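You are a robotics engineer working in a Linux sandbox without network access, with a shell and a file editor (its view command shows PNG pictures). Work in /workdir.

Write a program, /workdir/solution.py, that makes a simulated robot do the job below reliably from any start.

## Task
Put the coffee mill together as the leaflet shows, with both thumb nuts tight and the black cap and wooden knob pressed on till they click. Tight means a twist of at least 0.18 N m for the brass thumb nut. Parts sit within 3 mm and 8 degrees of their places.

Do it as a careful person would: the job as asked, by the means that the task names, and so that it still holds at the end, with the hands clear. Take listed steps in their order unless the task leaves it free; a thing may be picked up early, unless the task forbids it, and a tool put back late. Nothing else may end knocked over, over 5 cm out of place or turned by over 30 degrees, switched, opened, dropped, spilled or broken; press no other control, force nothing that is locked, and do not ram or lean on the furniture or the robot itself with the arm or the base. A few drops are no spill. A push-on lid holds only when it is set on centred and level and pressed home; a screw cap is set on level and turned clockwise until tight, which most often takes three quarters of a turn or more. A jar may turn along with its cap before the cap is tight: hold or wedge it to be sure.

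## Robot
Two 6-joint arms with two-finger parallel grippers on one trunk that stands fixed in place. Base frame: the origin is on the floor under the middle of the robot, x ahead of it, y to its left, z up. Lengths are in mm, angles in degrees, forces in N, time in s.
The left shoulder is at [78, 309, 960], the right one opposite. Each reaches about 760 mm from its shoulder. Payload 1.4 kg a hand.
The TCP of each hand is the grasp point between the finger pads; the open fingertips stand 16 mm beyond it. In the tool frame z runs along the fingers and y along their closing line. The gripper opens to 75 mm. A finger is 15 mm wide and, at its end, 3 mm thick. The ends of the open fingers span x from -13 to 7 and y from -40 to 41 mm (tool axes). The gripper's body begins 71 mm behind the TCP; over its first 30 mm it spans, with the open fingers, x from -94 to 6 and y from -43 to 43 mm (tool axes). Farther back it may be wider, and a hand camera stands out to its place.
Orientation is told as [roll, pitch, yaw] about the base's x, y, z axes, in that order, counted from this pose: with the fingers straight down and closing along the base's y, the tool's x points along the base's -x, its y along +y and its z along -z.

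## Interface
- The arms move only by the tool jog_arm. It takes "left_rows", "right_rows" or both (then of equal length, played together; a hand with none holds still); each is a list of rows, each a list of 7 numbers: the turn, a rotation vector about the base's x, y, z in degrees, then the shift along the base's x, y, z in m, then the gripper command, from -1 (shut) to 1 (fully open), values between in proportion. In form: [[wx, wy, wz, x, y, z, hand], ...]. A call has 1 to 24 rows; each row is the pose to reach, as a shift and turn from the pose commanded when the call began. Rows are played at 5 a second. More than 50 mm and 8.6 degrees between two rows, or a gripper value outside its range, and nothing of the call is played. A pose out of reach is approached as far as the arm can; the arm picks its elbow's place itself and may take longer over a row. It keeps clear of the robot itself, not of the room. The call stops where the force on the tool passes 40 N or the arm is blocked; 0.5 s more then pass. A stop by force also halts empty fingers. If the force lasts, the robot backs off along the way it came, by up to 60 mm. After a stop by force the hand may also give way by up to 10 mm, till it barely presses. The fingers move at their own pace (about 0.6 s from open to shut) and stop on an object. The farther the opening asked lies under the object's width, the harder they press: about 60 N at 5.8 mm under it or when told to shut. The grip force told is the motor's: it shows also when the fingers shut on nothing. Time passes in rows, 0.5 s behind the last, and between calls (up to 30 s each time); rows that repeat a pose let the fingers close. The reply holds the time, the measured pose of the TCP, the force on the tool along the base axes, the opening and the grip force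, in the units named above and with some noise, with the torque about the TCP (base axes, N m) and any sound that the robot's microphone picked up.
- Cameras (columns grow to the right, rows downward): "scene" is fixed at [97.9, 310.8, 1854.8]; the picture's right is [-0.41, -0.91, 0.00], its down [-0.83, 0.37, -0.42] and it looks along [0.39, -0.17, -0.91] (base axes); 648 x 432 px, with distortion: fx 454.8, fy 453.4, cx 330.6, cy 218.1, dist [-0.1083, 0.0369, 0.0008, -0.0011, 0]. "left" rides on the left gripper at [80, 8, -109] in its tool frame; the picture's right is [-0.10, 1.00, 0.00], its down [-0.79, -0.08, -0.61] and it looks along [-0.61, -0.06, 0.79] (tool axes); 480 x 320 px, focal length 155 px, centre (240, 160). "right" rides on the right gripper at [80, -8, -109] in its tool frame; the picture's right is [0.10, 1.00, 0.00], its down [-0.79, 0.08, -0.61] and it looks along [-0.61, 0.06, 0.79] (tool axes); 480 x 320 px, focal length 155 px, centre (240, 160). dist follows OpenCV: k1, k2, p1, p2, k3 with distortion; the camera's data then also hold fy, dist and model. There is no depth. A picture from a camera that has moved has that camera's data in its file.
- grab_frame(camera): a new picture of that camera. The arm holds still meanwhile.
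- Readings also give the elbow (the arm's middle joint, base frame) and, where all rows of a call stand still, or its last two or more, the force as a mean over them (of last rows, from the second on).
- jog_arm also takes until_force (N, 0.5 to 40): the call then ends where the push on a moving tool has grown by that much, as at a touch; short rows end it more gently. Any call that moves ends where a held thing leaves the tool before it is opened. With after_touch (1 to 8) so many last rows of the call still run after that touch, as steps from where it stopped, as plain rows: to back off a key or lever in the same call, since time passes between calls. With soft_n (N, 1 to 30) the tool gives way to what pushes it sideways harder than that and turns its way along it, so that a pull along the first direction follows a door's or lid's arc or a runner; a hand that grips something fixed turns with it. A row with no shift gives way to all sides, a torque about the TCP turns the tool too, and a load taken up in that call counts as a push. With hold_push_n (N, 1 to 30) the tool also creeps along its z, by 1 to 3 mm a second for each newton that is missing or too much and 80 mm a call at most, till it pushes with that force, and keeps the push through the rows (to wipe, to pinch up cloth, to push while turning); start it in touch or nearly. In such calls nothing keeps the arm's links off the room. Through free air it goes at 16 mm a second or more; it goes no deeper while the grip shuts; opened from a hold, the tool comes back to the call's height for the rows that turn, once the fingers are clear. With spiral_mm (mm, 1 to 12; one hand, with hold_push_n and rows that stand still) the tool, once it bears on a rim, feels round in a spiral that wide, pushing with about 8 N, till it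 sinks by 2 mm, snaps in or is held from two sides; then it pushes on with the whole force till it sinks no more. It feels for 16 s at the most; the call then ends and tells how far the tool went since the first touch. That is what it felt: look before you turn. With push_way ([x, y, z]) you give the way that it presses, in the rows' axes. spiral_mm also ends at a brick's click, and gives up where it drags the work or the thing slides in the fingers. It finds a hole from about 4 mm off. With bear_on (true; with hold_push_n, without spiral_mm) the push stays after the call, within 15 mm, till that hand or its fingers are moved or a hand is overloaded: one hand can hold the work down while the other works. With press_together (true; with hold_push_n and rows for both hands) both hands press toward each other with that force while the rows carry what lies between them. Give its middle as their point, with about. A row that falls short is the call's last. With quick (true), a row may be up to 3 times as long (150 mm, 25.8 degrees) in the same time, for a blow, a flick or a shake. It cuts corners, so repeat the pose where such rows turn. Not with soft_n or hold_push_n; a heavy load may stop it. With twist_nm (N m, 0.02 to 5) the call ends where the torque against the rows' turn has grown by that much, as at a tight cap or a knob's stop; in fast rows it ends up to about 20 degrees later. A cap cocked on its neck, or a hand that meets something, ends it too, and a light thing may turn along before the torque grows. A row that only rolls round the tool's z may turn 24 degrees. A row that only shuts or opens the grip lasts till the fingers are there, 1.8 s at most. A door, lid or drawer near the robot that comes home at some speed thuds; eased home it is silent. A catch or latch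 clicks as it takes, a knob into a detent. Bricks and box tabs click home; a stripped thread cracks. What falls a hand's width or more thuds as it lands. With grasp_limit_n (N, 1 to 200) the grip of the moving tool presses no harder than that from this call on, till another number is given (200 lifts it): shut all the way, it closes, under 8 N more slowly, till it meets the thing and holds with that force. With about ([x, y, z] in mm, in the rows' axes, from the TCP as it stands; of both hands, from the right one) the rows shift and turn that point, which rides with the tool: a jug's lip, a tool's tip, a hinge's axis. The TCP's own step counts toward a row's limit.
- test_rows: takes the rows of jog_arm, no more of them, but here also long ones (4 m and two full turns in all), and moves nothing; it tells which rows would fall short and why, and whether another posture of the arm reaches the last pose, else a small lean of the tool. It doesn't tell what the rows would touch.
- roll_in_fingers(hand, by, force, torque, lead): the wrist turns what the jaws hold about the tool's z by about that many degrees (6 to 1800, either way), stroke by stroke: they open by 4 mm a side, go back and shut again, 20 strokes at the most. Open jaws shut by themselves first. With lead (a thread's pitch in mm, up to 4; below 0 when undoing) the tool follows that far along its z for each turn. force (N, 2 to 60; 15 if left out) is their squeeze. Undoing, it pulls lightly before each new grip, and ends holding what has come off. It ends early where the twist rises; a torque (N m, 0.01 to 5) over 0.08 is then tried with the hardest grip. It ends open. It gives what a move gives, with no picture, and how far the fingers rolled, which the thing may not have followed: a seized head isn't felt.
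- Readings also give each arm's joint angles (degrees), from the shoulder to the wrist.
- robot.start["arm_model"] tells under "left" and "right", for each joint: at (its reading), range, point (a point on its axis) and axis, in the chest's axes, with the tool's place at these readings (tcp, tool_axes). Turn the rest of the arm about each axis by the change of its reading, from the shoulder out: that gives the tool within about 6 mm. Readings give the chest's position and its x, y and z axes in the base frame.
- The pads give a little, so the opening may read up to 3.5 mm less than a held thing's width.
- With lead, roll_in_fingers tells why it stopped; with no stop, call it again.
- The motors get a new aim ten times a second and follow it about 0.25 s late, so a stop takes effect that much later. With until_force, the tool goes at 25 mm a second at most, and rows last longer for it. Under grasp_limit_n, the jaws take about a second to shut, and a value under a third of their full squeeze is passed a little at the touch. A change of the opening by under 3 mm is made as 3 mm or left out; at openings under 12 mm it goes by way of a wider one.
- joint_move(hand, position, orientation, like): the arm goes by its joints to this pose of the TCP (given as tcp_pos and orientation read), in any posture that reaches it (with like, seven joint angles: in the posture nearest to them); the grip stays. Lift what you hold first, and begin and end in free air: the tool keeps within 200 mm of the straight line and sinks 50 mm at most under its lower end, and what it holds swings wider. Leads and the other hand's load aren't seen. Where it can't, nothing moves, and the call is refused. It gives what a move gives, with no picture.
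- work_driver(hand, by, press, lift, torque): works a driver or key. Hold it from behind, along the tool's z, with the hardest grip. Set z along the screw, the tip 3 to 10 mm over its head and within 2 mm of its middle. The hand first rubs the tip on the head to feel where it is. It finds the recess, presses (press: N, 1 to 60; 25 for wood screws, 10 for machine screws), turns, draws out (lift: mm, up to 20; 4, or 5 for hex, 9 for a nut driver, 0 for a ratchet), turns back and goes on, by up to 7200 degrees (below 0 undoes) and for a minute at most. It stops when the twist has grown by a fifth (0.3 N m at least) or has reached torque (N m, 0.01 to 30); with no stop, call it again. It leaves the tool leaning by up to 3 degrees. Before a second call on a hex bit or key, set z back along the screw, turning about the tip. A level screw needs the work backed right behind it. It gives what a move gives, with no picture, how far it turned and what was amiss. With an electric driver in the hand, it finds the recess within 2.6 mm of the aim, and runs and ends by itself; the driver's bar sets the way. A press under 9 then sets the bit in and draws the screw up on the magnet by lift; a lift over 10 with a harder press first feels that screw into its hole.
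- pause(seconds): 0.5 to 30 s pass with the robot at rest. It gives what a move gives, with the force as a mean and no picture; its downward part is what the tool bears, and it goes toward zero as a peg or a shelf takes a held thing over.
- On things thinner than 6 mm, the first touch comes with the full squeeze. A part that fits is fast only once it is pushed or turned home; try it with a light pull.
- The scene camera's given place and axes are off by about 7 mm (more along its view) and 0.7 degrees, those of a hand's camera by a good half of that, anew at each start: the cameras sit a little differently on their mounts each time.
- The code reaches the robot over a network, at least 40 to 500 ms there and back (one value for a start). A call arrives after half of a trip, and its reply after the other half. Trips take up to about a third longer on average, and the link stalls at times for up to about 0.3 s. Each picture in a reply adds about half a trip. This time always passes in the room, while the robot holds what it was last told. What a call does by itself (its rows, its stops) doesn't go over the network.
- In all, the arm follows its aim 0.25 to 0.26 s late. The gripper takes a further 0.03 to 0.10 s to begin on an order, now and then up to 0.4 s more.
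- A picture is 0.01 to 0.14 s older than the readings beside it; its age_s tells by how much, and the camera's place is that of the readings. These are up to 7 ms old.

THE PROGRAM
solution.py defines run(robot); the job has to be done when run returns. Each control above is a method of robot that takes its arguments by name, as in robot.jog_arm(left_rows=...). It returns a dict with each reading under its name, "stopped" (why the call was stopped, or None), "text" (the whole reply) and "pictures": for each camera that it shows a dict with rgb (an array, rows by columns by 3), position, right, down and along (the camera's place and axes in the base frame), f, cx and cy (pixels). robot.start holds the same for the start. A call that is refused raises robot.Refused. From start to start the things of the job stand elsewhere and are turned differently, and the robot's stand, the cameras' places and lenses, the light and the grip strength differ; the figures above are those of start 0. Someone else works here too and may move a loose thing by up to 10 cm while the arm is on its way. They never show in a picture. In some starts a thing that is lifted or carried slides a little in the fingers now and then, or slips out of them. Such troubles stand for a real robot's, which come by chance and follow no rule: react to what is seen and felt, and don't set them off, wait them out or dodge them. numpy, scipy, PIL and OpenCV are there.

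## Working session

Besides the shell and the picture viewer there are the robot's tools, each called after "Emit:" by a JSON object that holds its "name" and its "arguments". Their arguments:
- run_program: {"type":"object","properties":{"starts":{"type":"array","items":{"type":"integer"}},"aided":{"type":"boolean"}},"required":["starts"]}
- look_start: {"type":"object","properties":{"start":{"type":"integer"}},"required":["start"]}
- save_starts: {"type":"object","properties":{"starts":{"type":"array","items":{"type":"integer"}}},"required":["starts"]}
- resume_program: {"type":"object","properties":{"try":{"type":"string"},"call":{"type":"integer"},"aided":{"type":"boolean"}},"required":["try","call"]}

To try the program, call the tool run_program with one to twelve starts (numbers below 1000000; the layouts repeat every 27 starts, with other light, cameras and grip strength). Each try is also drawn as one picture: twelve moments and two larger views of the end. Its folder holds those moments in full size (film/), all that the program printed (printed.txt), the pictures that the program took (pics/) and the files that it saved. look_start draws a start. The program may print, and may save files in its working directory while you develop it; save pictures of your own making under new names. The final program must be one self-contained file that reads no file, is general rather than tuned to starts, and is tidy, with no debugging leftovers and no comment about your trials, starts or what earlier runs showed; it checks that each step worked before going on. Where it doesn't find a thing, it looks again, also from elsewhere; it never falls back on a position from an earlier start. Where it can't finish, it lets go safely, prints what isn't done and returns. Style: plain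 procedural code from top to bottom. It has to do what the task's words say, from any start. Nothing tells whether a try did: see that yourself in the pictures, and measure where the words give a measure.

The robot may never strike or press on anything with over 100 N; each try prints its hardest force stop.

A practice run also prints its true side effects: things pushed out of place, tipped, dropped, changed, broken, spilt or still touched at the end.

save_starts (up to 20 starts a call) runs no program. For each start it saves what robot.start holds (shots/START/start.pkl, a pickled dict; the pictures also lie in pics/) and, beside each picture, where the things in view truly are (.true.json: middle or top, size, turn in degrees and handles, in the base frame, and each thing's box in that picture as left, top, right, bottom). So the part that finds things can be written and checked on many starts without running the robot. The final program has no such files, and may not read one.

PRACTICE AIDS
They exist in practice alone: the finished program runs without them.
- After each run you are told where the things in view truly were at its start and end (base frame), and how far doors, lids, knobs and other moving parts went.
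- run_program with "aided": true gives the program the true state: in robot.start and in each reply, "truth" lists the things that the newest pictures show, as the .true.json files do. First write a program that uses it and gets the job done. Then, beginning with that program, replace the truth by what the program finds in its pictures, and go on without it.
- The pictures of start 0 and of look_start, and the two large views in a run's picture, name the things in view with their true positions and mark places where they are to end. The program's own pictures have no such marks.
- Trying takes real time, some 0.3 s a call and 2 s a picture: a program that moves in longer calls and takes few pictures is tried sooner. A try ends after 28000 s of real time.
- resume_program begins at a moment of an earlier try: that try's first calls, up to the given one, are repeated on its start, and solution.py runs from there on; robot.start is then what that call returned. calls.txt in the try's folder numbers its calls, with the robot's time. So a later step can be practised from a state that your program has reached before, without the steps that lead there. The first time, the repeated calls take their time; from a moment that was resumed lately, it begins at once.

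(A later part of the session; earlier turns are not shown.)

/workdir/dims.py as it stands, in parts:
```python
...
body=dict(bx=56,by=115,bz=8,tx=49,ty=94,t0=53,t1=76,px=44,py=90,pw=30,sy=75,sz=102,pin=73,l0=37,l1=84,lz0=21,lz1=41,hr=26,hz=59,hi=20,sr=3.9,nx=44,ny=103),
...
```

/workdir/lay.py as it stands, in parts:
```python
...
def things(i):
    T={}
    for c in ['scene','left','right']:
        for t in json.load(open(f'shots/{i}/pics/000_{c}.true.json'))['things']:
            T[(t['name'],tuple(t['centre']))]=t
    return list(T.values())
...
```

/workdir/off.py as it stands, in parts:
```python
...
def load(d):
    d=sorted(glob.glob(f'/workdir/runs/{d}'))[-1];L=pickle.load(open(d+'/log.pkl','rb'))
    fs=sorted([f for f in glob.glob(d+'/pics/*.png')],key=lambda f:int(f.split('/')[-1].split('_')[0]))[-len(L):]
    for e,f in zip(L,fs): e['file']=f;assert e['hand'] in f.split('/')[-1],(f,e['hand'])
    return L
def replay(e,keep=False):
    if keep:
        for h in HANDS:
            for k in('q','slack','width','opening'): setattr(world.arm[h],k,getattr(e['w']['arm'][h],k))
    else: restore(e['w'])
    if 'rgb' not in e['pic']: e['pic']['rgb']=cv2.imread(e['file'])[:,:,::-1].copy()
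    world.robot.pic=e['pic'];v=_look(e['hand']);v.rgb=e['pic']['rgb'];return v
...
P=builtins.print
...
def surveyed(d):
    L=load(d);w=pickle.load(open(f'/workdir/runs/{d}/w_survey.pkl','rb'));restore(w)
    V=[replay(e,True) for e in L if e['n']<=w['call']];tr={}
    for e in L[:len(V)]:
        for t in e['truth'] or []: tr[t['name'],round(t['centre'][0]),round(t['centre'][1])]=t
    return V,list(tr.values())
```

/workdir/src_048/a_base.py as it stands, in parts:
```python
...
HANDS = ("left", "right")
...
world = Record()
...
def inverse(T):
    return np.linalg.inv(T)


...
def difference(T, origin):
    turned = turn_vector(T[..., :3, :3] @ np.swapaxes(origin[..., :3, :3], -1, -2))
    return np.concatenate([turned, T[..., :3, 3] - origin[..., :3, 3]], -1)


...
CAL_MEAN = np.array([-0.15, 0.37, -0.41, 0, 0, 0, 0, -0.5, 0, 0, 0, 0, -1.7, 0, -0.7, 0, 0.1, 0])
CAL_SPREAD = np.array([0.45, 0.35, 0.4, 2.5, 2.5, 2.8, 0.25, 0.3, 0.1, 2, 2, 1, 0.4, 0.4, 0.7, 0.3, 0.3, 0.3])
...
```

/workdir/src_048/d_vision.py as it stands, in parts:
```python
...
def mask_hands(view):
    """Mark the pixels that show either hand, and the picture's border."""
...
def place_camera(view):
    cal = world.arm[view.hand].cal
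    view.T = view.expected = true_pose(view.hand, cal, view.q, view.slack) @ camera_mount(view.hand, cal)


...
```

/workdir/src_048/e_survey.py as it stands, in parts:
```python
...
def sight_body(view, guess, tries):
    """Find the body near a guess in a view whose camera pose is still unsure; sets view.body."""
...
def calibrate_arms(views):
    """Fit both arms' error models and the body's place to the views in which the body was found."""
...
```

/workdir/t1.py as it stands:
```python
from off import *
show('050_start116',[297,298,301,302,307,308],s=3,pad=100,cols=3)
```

```bash
cd /workdir && cat > t3.py <<'E'
from off import *
L=load('050_start116')
w=pickle.load(open('runs/050_start116/w_survey.pkl','rb'));B=w['things']['body'].T
V=[];last={}
for k,e in enumerate(L[:335]):
    v=replay(e)
    if k>24 and np.abs(v.q-last[v.hand]).max()<6: continue
    last[v.hand]=v.q
    for h in HANDS: world.arm[h].cal=w['arm'][h].cal;world.arm[h].mount=w['arm'][h].mount
    place_camera(v);mask_hands(v)
    sight_body(v,B,12);v.k=k;v.by=e['by'][-1];v.load=bool(world.arm[v.hand].load)
    if v.body: v.d0=difference(B@inverse(v.body.T)@v.T,v.T);V.append(v)
calibrate_arms(V);B=world.things['body'].T
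for h in HANDS:
  for v in V:
    if v.hand==h: P(v.k,v.hand,v.by,int(v.load),v.q.round(),v.slack.round(),v.body.score.round(2),v.body.seen.round(),v.d0.round(1),difference(B@inverse(v.body.T)@v.T,v.T).round(1))
for h in HANDS: P(h,((world.arm[h].cal-CAL_MEAN)/CAL_SPREAD).round(1))
E
python t3.py | sed 's/  */ /g;s/\[ /[/g;s/\. / /g'
```

```text
0 left first_views 0 [20 -12 112 62 -2 -6.] [-1 -1 1 -1 -1 -1.] 0.48 350.0 [0.5 0.1 0.6 -5.4 -4.8 6.4] [0.4 0.3 0.5 -4.1 -3.2 6.5]
1 left first_views 0 [-8 -18 117 56 1 3.] [-1 -1 1 -1 1 1.] 0.44 231.0 [0.4 0.3 1 -5.6 -7.2 5.8] [0.3 0.4 0.9 -4.6 -6.4 6.3]
2 left first_views 0 [-32 -20 121 47 6 10.] [-1 -1 1 -1 1 1.] 0.48 241.0 [-0.2 0.1 -0.1 -0.7 2.4 0.6] [-0.2 0.1 -0.1 -0.3 2.7 1.5]
6 left more_views 0 [25 -5 106 69 0 0.] [1 1 -1 1 -1 -1.] 0.5 390.0 [0.3 -0 0.2 -3.7 -1.8 4.4] [0.2 0.2 0.1 -2.3 0.2 4.1]
7 left more_views 0 [-22 31 72 48 -15 15.] [-1 1 -1 -1 -1 1.] 0.51 413.0 [-0.1 0.2 -0.2 0.5 0.4 0.4] [-0.1 0.2 -0.3 1 0.5 1.4]
8 left more_views 0 [-24 53 28 68 -4 -73.] [-1 1 -1 1 1 -1.] 0.51 370.0 [0.1 -0.3 -0.2 -1 -2.6 -0.9] [0 -0.5 -0.2 -2.3 -3.2 -0.7]
9 left more_views 0 [-17 6 104 39 -11 44.] [1 -1 1 -1 -1 1.] 0.5 312.0 [0 0.2 0.1 0.3 0.1 1.6] [-0.2 0.4 -0 1 1.4 2.6]
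10 left more_views 0 [-49 44 55 45 7 89.] [-1 1 -1 1 1 1.] 0.47 152.0 [0.2 0.5 -0.4 0.7 -1.1 3.7] [-0.1 0.7 -0.6 0.3 0.3 5.7]
11 left more_views 0 [3 30 77 56 5 -10.] [1 -1 1 1 -1 -1.] 0.52 463.0 [0.4 0.1 0.4 -3.3 -0.4 4.8] [0.4 0.2 0.4 -2.2 -0.2 4.5]
12 left more_views 0 [-19 51 45 54 -23 10.] [-1 1 -1 -1 -1 1.] 0.48 581.0 [0.1 0.2 -0.1 1.1 -1.9 -0.5] [0.1 0.3 -0.3 1.5 -1.9 0.5]
13 left more_views 0 [-25 42 54 44 -11 -76.] [-1 -1 1 -1 1 -1.] 0.46 355.0 [0.3 -0.5 0.3 -1.8 0.7 -0.5] [0.2 -0.8 0.4 -3.3 0.1 -0 ]
14 left more_views 0 [-48 14 88 55 13 52.] [-1 -1 1 1 1 1.] 0.48 233.0 [-0.2 0.1 -0.2 -0.1 4.5 2.6] [-0.4 0.2 -0.3 0.1 5.1 4 ]
33 left watch 0 [25 -5 106 68 2 1.] [1 -1 1 1 -1 -1.] 0.48 240.0 [0 -0.1 -0.1 -2.9 0.9 3 ] [-0.1 0.1 -0.2 -1.5 2.8 2.7]
35 left measure 0 [-13 29 137 -51 -18 26.] [-1 1 1 -1 -1 1.] 0.55 338.0 [0.2 0.5 0.1 -0.7 -0.1 -0.3] [0.1 0.6 0.1 -0.6 -0 1.1]
87 left watch 0 [25 -4 106 68 2 1.] [1 -1 -1 1 1 -1.] 0.49 244.0 [0.2 -0.2 -0.1 -3.3 0.9 2.4] [0.1 0 -0.1 -1.9 2.8 2.1]
89 left measure 0 [-12 26 140 -49 -12 16.] [-1 1 1 -1 -1 1.] 0.5 317.0 [0.4 1 0.1 -0.9 -0.3 1.2] [0.3 1.1 0.1 -0.8 -0.5 2.5]
139 left pick 0 [-27 24 107 15 -10 -15.] [-1 1 1 -1 -1 -1.] 0.49 426.0 [-0.1 0.1 -0.1 -0.2 1.9 -1 ] [-0.1 0 -0.1 -0.4 1.1 -0 ]
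140 left pick 0 [-27 30 111 4 -10 -15.] [1 1 1 -1 -1 -1.] 0.47 351.0 [-0 0.1 0 -0.3 0.9 -0.8] [-0 0.1 0.1 -0.5 -0.1 0.1]
141 left pick 0 [-27 35 113 -3 -10 -15.] [0 1 1 -1 -0 -0.] 0.48 272.0 [-0.3 -0.8 -0.1 -0.7 1.7 -4.8] [-0.3 -0.8 -0 -0.9 0.6 -4 ]
142 left pick 1 [-27 29 111 5 -10 -15.] [-0 -1 -1 1 0 0.] 0.49 258.0 [0 0.2 0.1 -0.5 2 -1 ] [0 0.1 0.1 -0.6 1 -0.1]
144 left measure 1 [-37 39 92 18 19 27.] [-1 1 -1 1 1 1.] 0.54 207.0 [0.2 -0.5 0.1 -0.6 0.3 -2.1] [0.1 -0.3 0.1 -0.6 -0.2 -0.8]
146 left measure 1 [-37 42 95 12 18 28.] [1 1 1 -1 -1 1.] 0.54 205.0 [0.2 0.2 -0.1 -0.4 -0.1 -0.1] [0 0.3 -0 -0.3 -0.7 1.2]
154 left measure 1 [-35 47 88 12 19 27.] [1 1 -1 -1 1 1.] 0.55 258.0 [0.4 0.5 0.4 -1 -2.2 0.2] [0.2 0.6 0.4 -0.9 -2.9 1.6]
158 left measure 1 [-34 51 80 17 18 25.] [1 1 -1 1 -1 -1.] 0.51 359.0 [0.2 -0 0.2 0 -0.6 -0.5] [0.1 0.1 0.2 0 -1.4 0.8]
161 left watch 0 [25 -5 106 68 1 1.] [0 -1 1 1 -1 -1.] 0.51 242.0 [0 0 -0.2 -2.6 1.8 4.3] [-0.1 0.2 -0.2 -1.2 3.7 4 ]
162 left drawer_gap 0 [-1 28 130 -32 -63 -43.] [-1 1 1 -1 -1 1.] 0.43 321.0 [-0.1 0.4 -0.2 0 2.6 -2 ] [-0.1 0.4 -0.1 -0.6 2.3 -1 ]
164 left pick 0 [-18 25 117 -10 8 6.] [-1 -1 -1 1 1 1.] 0.48 528.0 [0.1 -0.2 -0 0.1 1.2 -0.7] [-0.1 -0.1 0 0.4 0.6 0.4]
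165 left pick 0 [-18 33 119 -21 7 6.] [-1 1 1 -1 0 1.] 0.5 380.0 [0.2 0.3 -0.2 1.3 2.8 0 ] [0.1 0.4 -0.2 1.5 2.1 1 ]
166 left pick 0 [-18 39 120 -27 8 6.] [0 1 1 -1 1 1.] 0.5 359.0 [0.3 0.9 0.1 -1.6 0.8 1.5] [0.2 1 0.1 -1.3 -0.1 2.5]
167 left pick 1 [-18 33 119 -21 8 7.] [0 -1 -1 1 1 -1.] 0.47 396.0 [0.3 0.3 -0.1 -0.2 2.1 -0.8] [0.1 0.4 -0.1 0 1.3 0.3]
169 left measure 1 [-29 49 74 7 2 2.] [-1 1 -1 1 -1 -1.] 0.5 514.0 [0 -0.1 -0.4 0.4 0.1 -1.7] [-0.1 -0 -0.3 0 -0.8 -0.2]
187 left measure 1 [-28 52 75 1 6 -0.] [1 0 1 -1 1 -1.] 0.45 534.0 [-0.2 -0.6 -0.2 2.8 1 -0.4] [-0.3 -0.5 -0.2 2.5 -0.1 1 ]
197 left measure 1 [-30 52 76 -1 -2 4.] [-1 1 1 -1 -1 1.] 0.48 483.0 [-0.4 -0.6 -0.8 2.9 2.9 -1.3] [-0.5 -0.5 -0.7 2.4 1.9 0.3]
203 left measure 1 [-28 49 79 -1 -0 -2.] [1 -0 1 -1 0 -1.] 0.47 499.0 [0.1 -0.1 -0.2 1.2 0.7 -2 ] [0.1 -0.1 -0.1 0.8 -0.4 -0.5]
211 left measure 1 [-29 51 77 -1 -9 1.] [-1 1 -1 1 -1 1.] 0.48 471.0 [-0.2 -0.6 -0.3 1.9 -0.2 -0.9] [-0.3 -0.5 -0.3 1.4 -1.1 0.7]
215 left measure 1 [-26 49 85 -13 -7 -6.] [1 -1 1 -1 1 -1.] 0.43 505.0 [0.1 -0 0 0.7 0.3 -2.7] [0 -0 0.1 0.1 -0.8 -1.2]
217 left measure 1 [-27 50 80 -6 -6 -7.] [-1 1 -1 1 1 -1.] 0.45 479.0 [0.1 -0.1 -0 1.6 1.1 -1.7] [0.1 -0.1 0.1 1 0 -0.3]
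231 left measure 1 [-26 50 81 -8 2 -6.] [1 1 1 -1 1 -1.] 0.39 511.0 [0.1 -0.3 0.5 0.4 -0.4 0 ] [-0 -0.3 0.6 -0.1 -1.6 1.4]
235 left put_down 1 [-41 38 121 -33 22 -2.] [-1 -1 1 -1 1 1.] 0.49 342.0 [0 0.1 -0.6 -0.1 1.2 -1.3] [-0.1 0.1 -0.5 -0.7 0 0 ]
236 left watch 0 [-42 38 115 -27 24 -1.] [-1 -0 -1 1 1 1.] 0.5 419.0 [0.2 0.3 -0.4 1.1 2.7 -1 ] [0 0.3 -0.3 0.4 1.5 0.4]
237 left examine 0 [-48 50 77 44 59 79.] [-1 1 -1 1 1 1.] 0.53 516.0 [0.5 -1.4 0.1 0.9 -0.7 -5.6] [0.1 -1.3 0.2 0.6 -1.1 -3.7]
239 left examine 0 [-43 37 110 -16 18 -23.] [1 -1 1 -1 -1 -1.] 0.47 516.0 [0.1 0.1 -0.2 1.2 1.2 -2 ] [-0 -0 -0.1 0.2 -0.1 -1.1]
241 left examine 0 [-44 52 77 19 28 32.] [-1 1 -1 1 1 1.] 0.49 458.0 [0.4 -0.1 0.4 1.3 -0.8 -0.8] [0.2 0.1 0.4 1.1 -1.6 0.8]
243 left examine 0 [-29 44 88 18 16 35.] [1 -1 1 -1 -1 1.] 0.51 499.0 [0.1 -0.1 0.1 0.8 2.1 -1.4] [-0 -0 0 1 1.8 -0.2]
244 left pick 0 [-32 26 114 -9 -3 -3.] [-1 1 1 -1 -1 -1.] 0.5 483.0 [0.1 -0 -0.1 -0.6 -0.2 -2.2] [0 0 -0.1 -0.9 -1 -0.8]
245 left pick 0 [-32 35 116 -20 -3 -3.] [1 1 1 -1 -1 -1.] 0.52 391.0 [0.2 0.2 -0.1 0.3 1.2 -0.8] [0.1 0.2 -0 -0 0.2 0.5]
246 left pick 0 [-32 41 116 -26 -4 -4.] [1 1 1 -1 -1 -1.] 0.51 337.0 [0.2 1.1 -0.2 0.2 1.7 1.9] [0.2 1.2 -0.1 -0.1 0.6 3.2]
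247 left pick 1 [-32 33 116 -18 -3 -2.] [0 -1 -1 1 0 -0.] 0.54 353.0 [-0 -0.8 0.1 -0.3 2 -5.5] [-0.1 -0.8 0.1 -0.6 1 -4.1]
249 left measure 1 [-28 51 68 15 3 2.] [1 1 -1 1 1 1.] 0.5 505.0 [-0 -0.2 -0.3 1.2 1.3 -1.6] [-0.1 -0.1 -0.2 0.9 0.4 -0.2]
253 left measure 1 [-28 50 73 8 2 3.] [1 0 1 -1 -1 1.] 0.47 525.0 [-0.1 -0.2 -0.3 1.8 1.8 -1.3] [-0.1 -0.1 -0.2 1.5 0.8 0.2]
263 left pick 0 [-6 20 98 19 2 1.] [1 -1 1 1 -1 -1.] 0.5 593.0 [0.3 -0.1 0.4 -2 -0.4 0.8] [0.3 -0 0.4 -1.3 -0.4 1.6]
264 left pick 0 [-7 24 106 7 2 1.] [-1 1 1 -1 -0 1.] 0.5 583.0 [0.2 -0.2 0.3 -2 0.3 0.2] [0.1 -0.1 0.3 -1.4 0.1 0.9]
265 left pick 0 [-7 28 109 0 2 1.] [1 1 1 -1 -0 0.] 0.5 573.0 [0.2 -0.1 0.2 -1.9 -0.1 -0.3] [0.1 -0 0.2 -1.3 -0.5 0.5]
266 left pick 1 [-7 23 105 8 2 -0.] [1 -1 -1 1 -1 -1.] 0.51 580.0 [0.2 -0.1 0.3 -2.4 1 -0.1] [0.1 0 0.3 -1.8 0.7 0.6]
268 left measure 1 [-29 53 42 42 4 3.] [-1 1 -1 1 1 1.] 0.49 233.0 [-0 -0.1 -0.5 -0.8 -0.5 -3.1] [-0.1 -0 -0.5 -1 -1 -1.8]
272 left measure 1 [-28 49 53 33 3 3.] [-1 -1 1 -1 -1 -0.] 0.51 268.0 [0 0.1 -0.1 1.3 1.1 -2.2] [-0 0.2 -0.1 1 0.5 -0.8]
284 left <genexpr> 0 [-29 39 75 21 3 4.] [-1 -1 1 -1 1 1.] 0.54 479.0 [0.2 -0.1 0 0.6 0.4 -1.5] [0.1 -0 0.1 0.4 -0.2 -0.2]
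290 left watch 0 [25 -5 107 68 2 1.] [1 -1 1 1 -1 -1.] 0.46 336.0 [0.3 -0.1 0.1 -3.1 -2.6 4.7] [0.2 0.1 0.1 -1.7 -0.7 4.5]
292 left measure 0 [-14 41 65 68 4 44.] [-1 1 -1 1 1 1.] 0.52 579.0 [0.4 -0 -0.1 -0.2 -2.6 1.3] [0.2 0.2 -0.2 0.6 -1.7 1.6]
3 right first_views 0 [-20 -12 112 62 2 6.] [1 -1 1 -1 1 1.] 0.58 344.0 [-0.1 -0.1 -0.1 -0.9 0 0.7] [-0.2 -0 -0.1 3.9 2.3 -1.5]
4 right first_views 0 [9 -18 117 56 -1 -3.] [1 -1 1 -1 -1 -1.] 0.54 207.0 [-0.2 0.1 -0.3 -2.8 1.2 2.5] [-0.2 0.1 -0.3 0.8 2.8 0.1]
5 right first_views 0 [32 -20 121 47 -6 -9.] [1 -1 1 -1 -1 -1.] 0.55 194.0 [0.1 0.1 -0.1 -1.1 0.2 0.4] [0.1 0.1 -0.2 1.7 0.9 -2.2]
15 right more_views 0 [-25 -5 107 69 0 0.] [-1 1 -1 1 1 1.] 0.62 356.0 [-0.2 -0 -0.2 -1.9 2.3 1.9] [-0.3 0.1 -0.2 3.2 4.7 -0.1]
16 right more_views 0 [31 47 47 51 -14 5.] [1 1 -1 -1 -1 1.] 0.55 557.0 [0.2 0 -0.2 -4.2 -2.4 0 ] [0.2 -0 -0.2 -1.6 1 -0.3]
17 right more_views 0 [-9 39 60 73 10 -33.] [-1 -1 1 1 1 -1.] 0.59 388.0 [-0.2 -0.2 -0.2 -1.7 1.7 0.5] [-0.3 -0 -0.1 3.7 4.5 0.3]
18 right more_views 0 [24 39 60 29 -0 51.] [1 -0 1 -1 -1 1.] 0.6 407.0 [-0.1 0.1 0.2 1.1 1.3 -0.9] [0 0 0.2 2.7 4.4 -2.1]
19 right more_views 0 [-2 11 112 17 34 -27.] [-1 -1 1 -1 1 -1.] 0.62 396.0 [-0.1 -0 0 -0.4 1 0.3] [-0 0.3 0.1 0.8 2.9 -0.2]
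20 right more_views 0 [32 -11 135 -2 -7 87.] [1 -1 1 -1 -1 1.] 0.55 327.0 [0 0.1 0.1 1.9 -0.3 -1 ] [0.3 -0 0.1 1.6 -0.9 -4.3]
21 right more_views 0 [48 43 61 26 -14 -22.] [1 1 -1 1 -1 -1.] 0.62 371.0 [0.1 -0.2 0.1 -0 -0.8 0.4] [0.1 -0.1 0.1 0.7 0.7 0 ]
22 right more_views 0 [20 7 112 7 13 35.] [-1 -1 1 -1 1 1.] 0.55 436.0 [-0 -0.1 -0.1 0.2 -0.1 -1 ] [0.1 -0 -0.2 0.2 1.3 -2.9]
23 right more_views 0 [31 25 69 56 -13 -50.] [1 1 -1 1 -1 -1.] 0.63 407.0 [0.2 0.1 0.2 1.2 -0.9 0.5] [0.2 0.2 0.2 4.1 1.3 -0.1]
24 right pick 0 [10 59 41 55 0 -3.] [1 1 -1 -1 -1 -1.] 0.52 586.0 [-0 0.1 -1 -9.9 -6.1 0.9] [-0.1 0.2 -1 -5.7 -2.3 1.2]
25 right pick 0 [10 64 44 47 0 -3.] [1 1 1 -1 -0 1.] 0.51 491.0 [0.1 0.2 -0.9 -8.1 -8.6 0.7] [-0 0.3 -0.9 -4.4 -4.7 1.1]
26 right pick 0 [10 65 49 40 0 -3.] [1 1 1 -1 -1 1.] 0.5 418.0 [0.2 0.4 -0.3 -5.3 -8.2 0.8] [0.1 0.4 -0.3 -2.1 -4.4 1.3]
27 right pick 1 [10 64 43 48 -1 -3.] [0 -1 -1 1 0 1.] 0.53 502.0 [-0 0.3 -0.9 -9.3 -7 -0.5] [-0.1 0.3 -0.9 -5.5 -3.1 -0.1]
28 right put_down 1 [43 52 68 39 13 39.] [1 1 -1 -1 1 1.] 0.61 430.0 [0 -0.1 0.2 0.7 -1.3 0.3] [-0.1 -0.2 0.2 1.4 -0.8 0.7]
29 right pick 0 [50 51 54 53 -22 -54.] [1 1 -1 1 -1 -1.] 0.62 317.0 [-0 0 -0.1 0.1 -0.9 -1.4] [-0 0 -0.1 1.9 0.8 -1.6]
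30 right pick 0 [50 53 61 43 -22 -54.] [0 1 1 -1 -0 -1.] 0.62 285.0 [0.1 -0.2 0.1 0.3 -0.7 0.5] [0.1 -0.2 0.1 1.6 0.4 0.5]
34 right measure 1 [37 46 72 36 21 42.] [-1 -1 1 -1 1 1.] 0.69 319.0 [0.1 -0.1 0.3 -0.2 -0.8 -1.3] [-0 -0.1 0.3 0.5 -0.3 -1 ]
36 right measure 1 [38 48 77 29 19 41.] [1 1 1 -1 -1 -1.] 0.63 383.0 [-0 -0.2 0.1 0.5 -1.5 0.8] [-0.2 -0.3 0.1 0.8 -1.3 1.2]
40 right measure 1 [36 53 68 33 22 46.] [0 1 -1 -1 1 1.] 0.59 350.0 [0.5 0.3 0.6 -2.2 3.3 -0.9] [0.4 0.3 0.6 -1.6 3.9 -0.5]
42 right measure 1 [37 48 77 30 19 42.] [1 -1 1 -1 -1 -1.] 0.63 398.0 [0 -0.1 0 0.1 -1.4 -1 ] [-0.1 -0.2 0 0.4 -1.1 -0.6]
46 right measure 1 [36 53 69 35 20 45.] [-1 1 -1 1 -1 1.] 0.6 379.0 [0.4 0.1 0.4 -1.4 2.1 -0.1] [0.2 0.1 0.3 -0.8 2.8 0.4]
48 right measure 1 [37 49 75 32 19 42.] [1 -1 1 -1 -1 -1.] 0.62 399.0 [-0 -0.1 0 0.3 -1.4 -1.1] [-0.2 -0.2 0 0.7 -1.1 -0.6]
52 right measure 1 [36 53 68 36 20 45.] [-1 1 -1 1 -1 1.] 0.59 381.0 [0.4 0.1 0.4 -1.6 2.2 -0.1] [0.3 0.1 0.4 -0.9 2.9 0.4]
54 right measure 1 [38 49 75 32 19 42.] [1 -1 1 -1 -1 -1.] 0.62 397.0 [0 -0.1 0 0.4 -1.5 -0.9] [-0.1 -0.2 0 0.8 -1.2 -0.5]
62 right measure 1 [36 53 69 35 20 45.] [-1 1 -1 1 -1 1.] 0.6 381.0 [0.4 0.1 0.3 -1.1 1.8 -0.1] [0.2 0.1 0.3 -0.5 2.5 0.3]
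64 right measure 1 [37 48 77 30 19 42.] [1 -1 1 -1 -1 -1.] 0.63 397.0 [-0 -0.1 0.1 0.4 -1.4 -0.7] [-0.2 -0.2 0.1 0.7 -1.1 -0.3]
68 right measure 1 [36 53 68 34 22 46.] [-1 0 -1 -1 1 1.] 0.62 364.0 [0.4 0.2 0.4 -1.2 2 -0.8] [0.3 0.2 0.3 -0.6 2.6 -0.4]
70 right measure 1 [38 48 76 31 19 42.] [1 -1 1 -1 -1 -1.] 0.61 398.0 [0 -0.1 0.1 0.4 -1.3 -0.6] [-0.1 -0.1 0.1 0.7 -1 -0.2]
80 right measure 1 [36 53 68 35 20 45.] [-1 1 -1 1 -0 1.] 0.6 376.0 [0.4 0.2 0.4 -1.6 1.9 -0.2] [0.3 0.2 0.4 -0.9 2.6 0.2]
82 right put_down 1 [51 62 48 38 -7 -16.] [1 1 -1 1 -1 -1.] 0.64 421.0 [0.2 -0.1 0.1 -1.7 -2.5 0.3] [0.1 -0.1 0.1 -0.6 -1.1 0.5]
83 right pick 0 [51 58 40 49 -7 -16.] [-0 -1 -1 1 -0 1.] 0.65 528.0 [-0.1 -0 -0.4 -2.9 -2.6 -0.7] [-0.1 -0 -0.5 -1.2 -0.6 -0.6]
84 right pick 0 [51 60 49 37 -7 -16.] [-0 1 1 -1 -0 1.] 0.66 467.0 [0.1 -0.3 0.2 -1.1 -2.6 0.2] [0 -0.3 0.2 -0 -1.2 0.4]
88 right measure 1 [37 46 74 35 20 42.] [-1 -1 1 -1 1 1.] 0.69 298.0 [0.2 -0.4 0 2.1 -3.3 1 ] [0 -0.4 0 2.6 -2.9 1.2]
90 right measure 1 [38 48 77 29 19 41.] [1 1 1 -1 -1 -1.] 0.63 386.0 [-0 -0.2 0.1 0.4 -1.7 0.8] [-0.2 -0.2 0 0.7 -1.5 1.2]
96 right measure 1 [36 53 68 35 21 46.] [0 1 -1 -1 1 1.] 0.6 373.0 [0.5 0.3 0.5 -1.9 2.9 -0.5] [0.4 0.2 0.5 -1.2 3.6 -0.1]
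98 right measure 1 [37 48 76 30 19 42.] [1 -1 1 -1 -1 -1.] 0.63 391.0 [-0 -0.1 0 0.2 -1.3 -0.9] [-0.1 -0.1 0 0.6 -1 -0.5]
104 right measure 1 [36 53 69 35 20 45.] [-0 1 -1 -0 -1 1.] 0.59 375.0 [0.4 0.1 0.5 -1.6 2.8 -0.2] [0.2 0.1 0.4 -1 3.5 0.3]
106 right measure 1 [37 48 77 30 20 42.] [1 -1 1 -1 -1 -1.] 0.63 395.0 [0 -0.1 0.1 0.3 -1.6 -0.7] [-0.1 -0.2 0 0.7 -1.3 -0.3]
112 right measure 1 [36 53 68 36 19 45.] [0 1 -1 1 -1 -1.] 0.6 388.0 [0.4 0.2 0.5 -2.3 3.3 0 ] [0.3 0.1 0.5 -1.6 4.1 0.5]
114 right measure 1 [37 48 76 31 20 42.] [1 -1 1 -1 1 -1.] 0.62 401.0 [0 -0.1 0.1 0.3 -1.7 -1.1] [-0.1 -0.1 0.1 0.6 -1.4 -0.7]
118 right measure 1 [36 53 69 35 19 44.] [-1 1 -1 1 -1 -0.] 0.6 385.0 [0.5 0.1 0.4 -1.4 2.6 -0.1] [0.3 0.1 0.4 -0.8 3.3 0.4]
120 right measure 1 [37 48 76 31 20 42.] [1 -1 1 -1 1 -1.] 0.62 392.0 [0.1 -0.1 0.1 0.1 -1.1 -1.2] [-0 -0.1 0.1 0.4 -0.8 -0.8]
128 right measure 1 [36 53 69 35 19 45.] [-1 1 -1 1 -1 1.] 0.6 384.0 [0.4 0.2 0.4 -1.5 2.6 -0.8] [0.3 0.2 0.4 -0.9 3.3 -0.4]
130 right measure 1 [38 48 76 31 19 42.] [1 -1 1 -1 -1 -1.] 0.63 391.0 [0 -0.1 0 0.2 -1.3 -0.8] [-0.1 -0.2 0 0.6 -1 -0.4]
136 right measure 1 [36 53 68 36 19 45.] [-1 1 -1 1 -1 -1.] 0.59 386.0 [0.5 0.1 0.4 -1.4 3.1 -0.3] [0.4 0.1 0.4 -0.8 3.8 0.1]
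138 right put_down 1 [47 51 70 26 -1 -4.] [1 1 -1 -1 -1 -1.] 0.66 399.0 [0.1 -0.2 0.2 0.4 -1.6 0.1] [0.1 -0.2 0.2 0.9 -1.2 0.3]
143 right watch 0 [-24 -6 106 64 0 -1.] [-1 -1 1 1 1 1.] 0.63 291.0 [-0 -0 0 -0.5 0.2 1.5] [-0.1 0.1 0.1 4.6 2.7 -0.4]
145 right measure 0 [15 37 113 -28 9 -17.] [1 1 1 -1 1 -1.] 0.6 550.0 [0.1 -0.3 0.3 0.2 1.2 -0.4] [0.2 -0.1 0.3 -1.1 2.9 0.8]
160 right push_drawer 0 [46 41 86 17 -12 7.] [1 1 -1 1 -1 1.] 0.64 463.0 [0.1 -0.2 0 0.8 -0.5 -0.3] [0.1 -0.3 0 0.7 -0.3 -0.5]
163 right drawer_gap 0 [45 47 88 9 -12 8.] [1 -1 1 -1 -1 -1.] 0.62 464.0 [0 -0.1 0 1 -0.6 -1.4] [0 -0.2 -0 0.6 -0.6 -1.2]
168 right watch 0 [-24 -6 106 64 0 -2.] [-1 -1 1 0 0 -0.] 0.58 313.0 [-0.2 0.1 -0.3 -0.6 4.1 2.9] [-0.3 0.2 -0.3 4.4 6.5 1 ]
170 right measure 0 [16 65 26 58 3 -17.] [1 1 -1 -1 1 -1.] 0.47 534.0 [-0.2 0.2 -1.4 -13 -9.4 -0.3] [-0.2 0.3 -1.4 -8.4 -5.6 0.3]
248 right watch 0 [-24 -6 107 64 0 -1.] [-1 -1 1 1 -0 1.] 0.58 314.0 [-0 0.1 -0.2 -0.8 2.2 1.2] [-0.1 0.2 -0.2 4.3 4.6 -0.7]
250 right measure 0 [17 64 33 60 6 -10.] [1 1 -1 -1 1 -1.] 0.52 507.0 [-0.2 0.3 -1.2 -11 -7.8 0.7] [-0.3 0.3 -1.2 -6.8 -4.3 1.3]
267 right watch 0 [-24 -6 107 64 0 -1.] [-1 -1 1 1 -0 1.] 0.59 314.0 [0.1 0.2 -0.1 -0.2 -0.7 2.1] [0.1 0.3 -0.1 4.8 1.8 0.1]
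269 right measure 0 [24 30 105 31 15 95.] [1 1 -1 -1 1 1.] 0.49 554.0 [0 -0 0.1 1.3 -0.2 0.2] [-0 -0.1 0.1 1.1 -0.1 0.4]
317 right measure 1 [26 54 37 42 22 19.] [-1 -1 1 -1 -1 1.] 0.63 156.0 [-0.1 0.1 -1.1 -7.9 -8.8 -3.8] [-0.1 0.2 -1.1 -5.4 -5.9 -3.7]
left [-0.7 0.3 -0 0.2 -0.5 -0.2 1 -0.6 -0.1 -0.6 -0.1 1 2 0.3 -0.2 -0.3 0.3 -0.1]
right [-3 1.3 -4.1 2.4 -0.1 0.8 -0.1 1.2 -0.4 0.6 0.1 -2.2 2.7 -0.3 4 -0.4 -0.5 0.1]
```

```bash
cd /workdir && cat > t3.py <<'E'
from off import *
for d in sys.argv[1:]:
    L=load(d)
    w=pickle.load(open(f'runs/{d}/w_survey.pkl','rb'));B=w['things']['body'].T
    V=[];last={'left':[np.zeros(6)],'right':[np.zeros(6)]}
    for k,e in enumerate(L):
        v=replay(e)
        if np.abs(v.q-last[v.hand]).max(1).min()<8: continue
        last[v.hand].append(v.q)
        for h in HANDS: world.arm[h].cal=w['arm'][h].cal;world.arm[h].mount=w['arm'][h].mount
        place_camera(v);mask_hands(v)
        try: sight_body(v,B,8)
        except Exception: continue
        if v.body: V.append(dict(k=k,hand=v.hand,by=e['by'][-1],load=bool(world.arm[v.hand].load),q=v.q,slack=v.slack,T=v.T,body=v.body.T,firm=v.body.firm,score=v.body.score,seen=v.body.seen,B=B,cal=world.arm[v.hand].cal,mount=world.arm[v.hand].mount))
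    pickle.dump(V,open(f'v/cal_{d}.pkl','wb'))
E
time (python t3.py $(cd runs; ls -d 049_*) & python t3.py $(cd runs; ls -d 050_*); wait)
cat > t4.py <<'E'
from off import *
for f in sorted(glob.glob('v/cal_0*.pkl')):
    V=pickle.load(open(f,'rb'))
    for v in V:
        d=difference(v['body'],v['B']);dist=np.linalg.norm(v['T'][:3,3]-v['B'][:3,3])
        if np.linalg.norm(d[3:])>5 and v['seen']>280 and v['score']>0.45 and dist<420: P(f[10:-4],v['k'],v['hand'][0],v['by'][:7],v['q'].round(),v['T'][:3,3].round(),'%.2f %d'%(v['score'],v['seen']),d.round(1))
E
python t4.py | sed 's/  */ /g;s/\[ /[/g;s/\. / /g'
```

```text
start101 29 r pick [29 72 20 44 -11 -16.] [514 -50 906.] 0.61 329 [-0.1 0.1 0.8 7.6 2.7 1.8]
start101 30 r pick [29 76 25 34 -10 -15.] [523 -49 847.] 0.60 345 [-0.1 -0.2 0.2 7.2 2.1 1.2]
start101 140 r measure [48 67 27 71 -23 -100.] [369 166 929.] 0.52 467 [-0.2 -0.2 -0.4 6 -0.6 -0.1]
start102 46 r measure [46 61 56 35 22 41.] [439 6 844.] 0.55 355 [-0.5 -0.5 -0.8 4.4 -3.8 1.7]
start104 39 r examine [6 57 74 -1 30 30.] [579 -277 808.] 0.64 347 [2.8 0.1 0.5 -2.4 5 4.2]
start104 310 l pick [-23 15 148 -21 31 28.] [260 195 818.] 0.58 337 [-0.3 -0.2 -0.7 -5.1 0.8 3.1]
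start104 311 l pick [-23 24 149 -31 30 27.] [261 196 786.] 0.50 378 [0.1 0.2 -0.5 -4.9 3.3 1.9]
start105 61 r measure [31 65 33 41 17 -17.] [455 -27 922.] 0.55 524 [0.1 -0.3 -0.3 9.1 -3.4 0.9]
start105 199 r tighten [35 68 40 27 41 36.] [539 -23 848.] 0.50 293 [0.6 -0.2 -0.8 5.7 -0.7 0.8]
start105 258 r measure [36 59 26 56 10 -27.] [402 9 1010.] 0.52 424 [-0 -0.6 -0.3 11.2 -3.2 2.5]
start105 283 l pick [16 16 146 -7 4 5.] [234 352 831.] 0.60 435 [0.6 -1.4 1.3 -4.7 4.9 4.2]
start105 367 r pick [23 75 22 36 25 25.] [578 -138 869.] 0.60 299 [1.2 -0.7 -0.5 13 0.2 4.5]
start108 338 l <genexp [-21 31 77 33 -2 -5.] [426 175 979.] 0.51 284 [1.1 1.4 0.8 1.5 -6.3 -7.3]
start112 240 r measure [35 70 22 61 2 2.] [441 -31 929.] 0.46 560 [0.2 -0.9 -0.7 -0.6 -6.4 7.5]
start112 313 r measure [25 57 39 62 2 -13.] [434 -91 971.] 0.52 468 [0 -0.3 -0.4 2 -4.6 2.9]
start116 24 r pick [10 59 41 55 0 -3.] [492 -243 943.] 0.52 585 [0 -0.1 1 6.2 8 -0.5]
start116 40 r measure [36 53 68 33 22 46.] [475 -93 859.] 0.59 350 [-0.5 -0.3 -0.6 3.8 -5.6 0.8]
start116 83 r pick [51 58 40 49 -7 -16.] [349 54 950.] 0.65 527 [0.1 0 0.4 3.3 4.8 0.6]
start116 170 r measure [16 65 26 58 3 -17.] [499 -162 953.] 0.47 536 [0.3 -0.2 1.3 9.5 12.6 1.5]
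start116 454 r more_vi [9 52 46 36 25 39.] [584 -283 959.] 0.56 379 [0.3 0.2 0.9 3.4 7.2 0.6]
start117 31 r examine [13 67 37 58 45 85.] [627 -231 865.] 0.50 391 [-0 -0.3 0.3 7.5 2.4 -0.7]
start117 35 r examine [14 61 42 56 41 98.] [650 -226 914.] 0.46 394 [-0.2 -0.1 0.1 6.2 1.1 -1.5]
start117 37 r examine [13 68 43 45 45 68.] [611 -231 828.] 0.49 315 [0.2 -0.2 0.3 6.3 -0.2 -0.9]
start117 53 r examine [-1 59 41 59 62 91.] [637 -334 916.] 0.51 323 [-0.3 -0.3 -0 6.2 -1.2 -2.6]
start117 61 r pick [15 72 27 55 30 45.] [575 -234 875.] 0.52 325 [-0 -0.5 0.2 12.3 1.1 -0.3]
start117 91 r drawer_ [8 63 33 65 14 -4.] [473 -234 954.] 0.47 535 [-0 -0.3 0.2 8.8 0.9 -0.8]
start121 29 r examine [23 65 48 44 30 84.] [630 -144 864.] 0.48 304 [0.4 -0.3 -0.7 0.1 -5.7 3.8]
start121 33 r examine [24 64 54 42 39 76.] [595 -120 834.] 0.53 376 [0.4 0 -0.6 0.2 -4.3 2.7]
start121 43 r examine [26 65 45 55 30 78.] [588 -121 868.] 0.53 347 [0.2 -0.4 -0.6 -2.2 -4.1 4.1]
start121 60 r examine [24 69 25 59 47 86.] [643 -89 919.] 0.45 600 [0.4 -0.6 -1.7 -1.3 -13.2 7.8]
start121 70 r examine [18 62 36 66 44 97.] [637 -157 935.] 0.48 383 [0.3 -0.7 -1.2 -1.3 -8.4 5.4]
start121 74 r examine [19 65 46 38 41 53.] [600 -152 847.] 0.57 392 [0.3 -0.2 -0.5 -1.9 -4.7 4.4]
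start121 84 r examine [15 63 51 40 61 78.] [633 -161 847.] 0.51 409 [0.3 -0.1 -0.7 0.8 -6 3 ]
start121 100 r pick [22 69 35 42 31 33.] [570 -126 869.] 0.48 399 [0.2 -0.3 -0.8 -1.4 -10 6.7]
start121 101 r pick [22 70 44 31 31 33.] [569 -127 815.] 0.56 327 [0.1 -0.1 -0.7 -0.2 -8 4.3]
real	3m27.840s
user	6m33.407s
sys	0m3.287s
```

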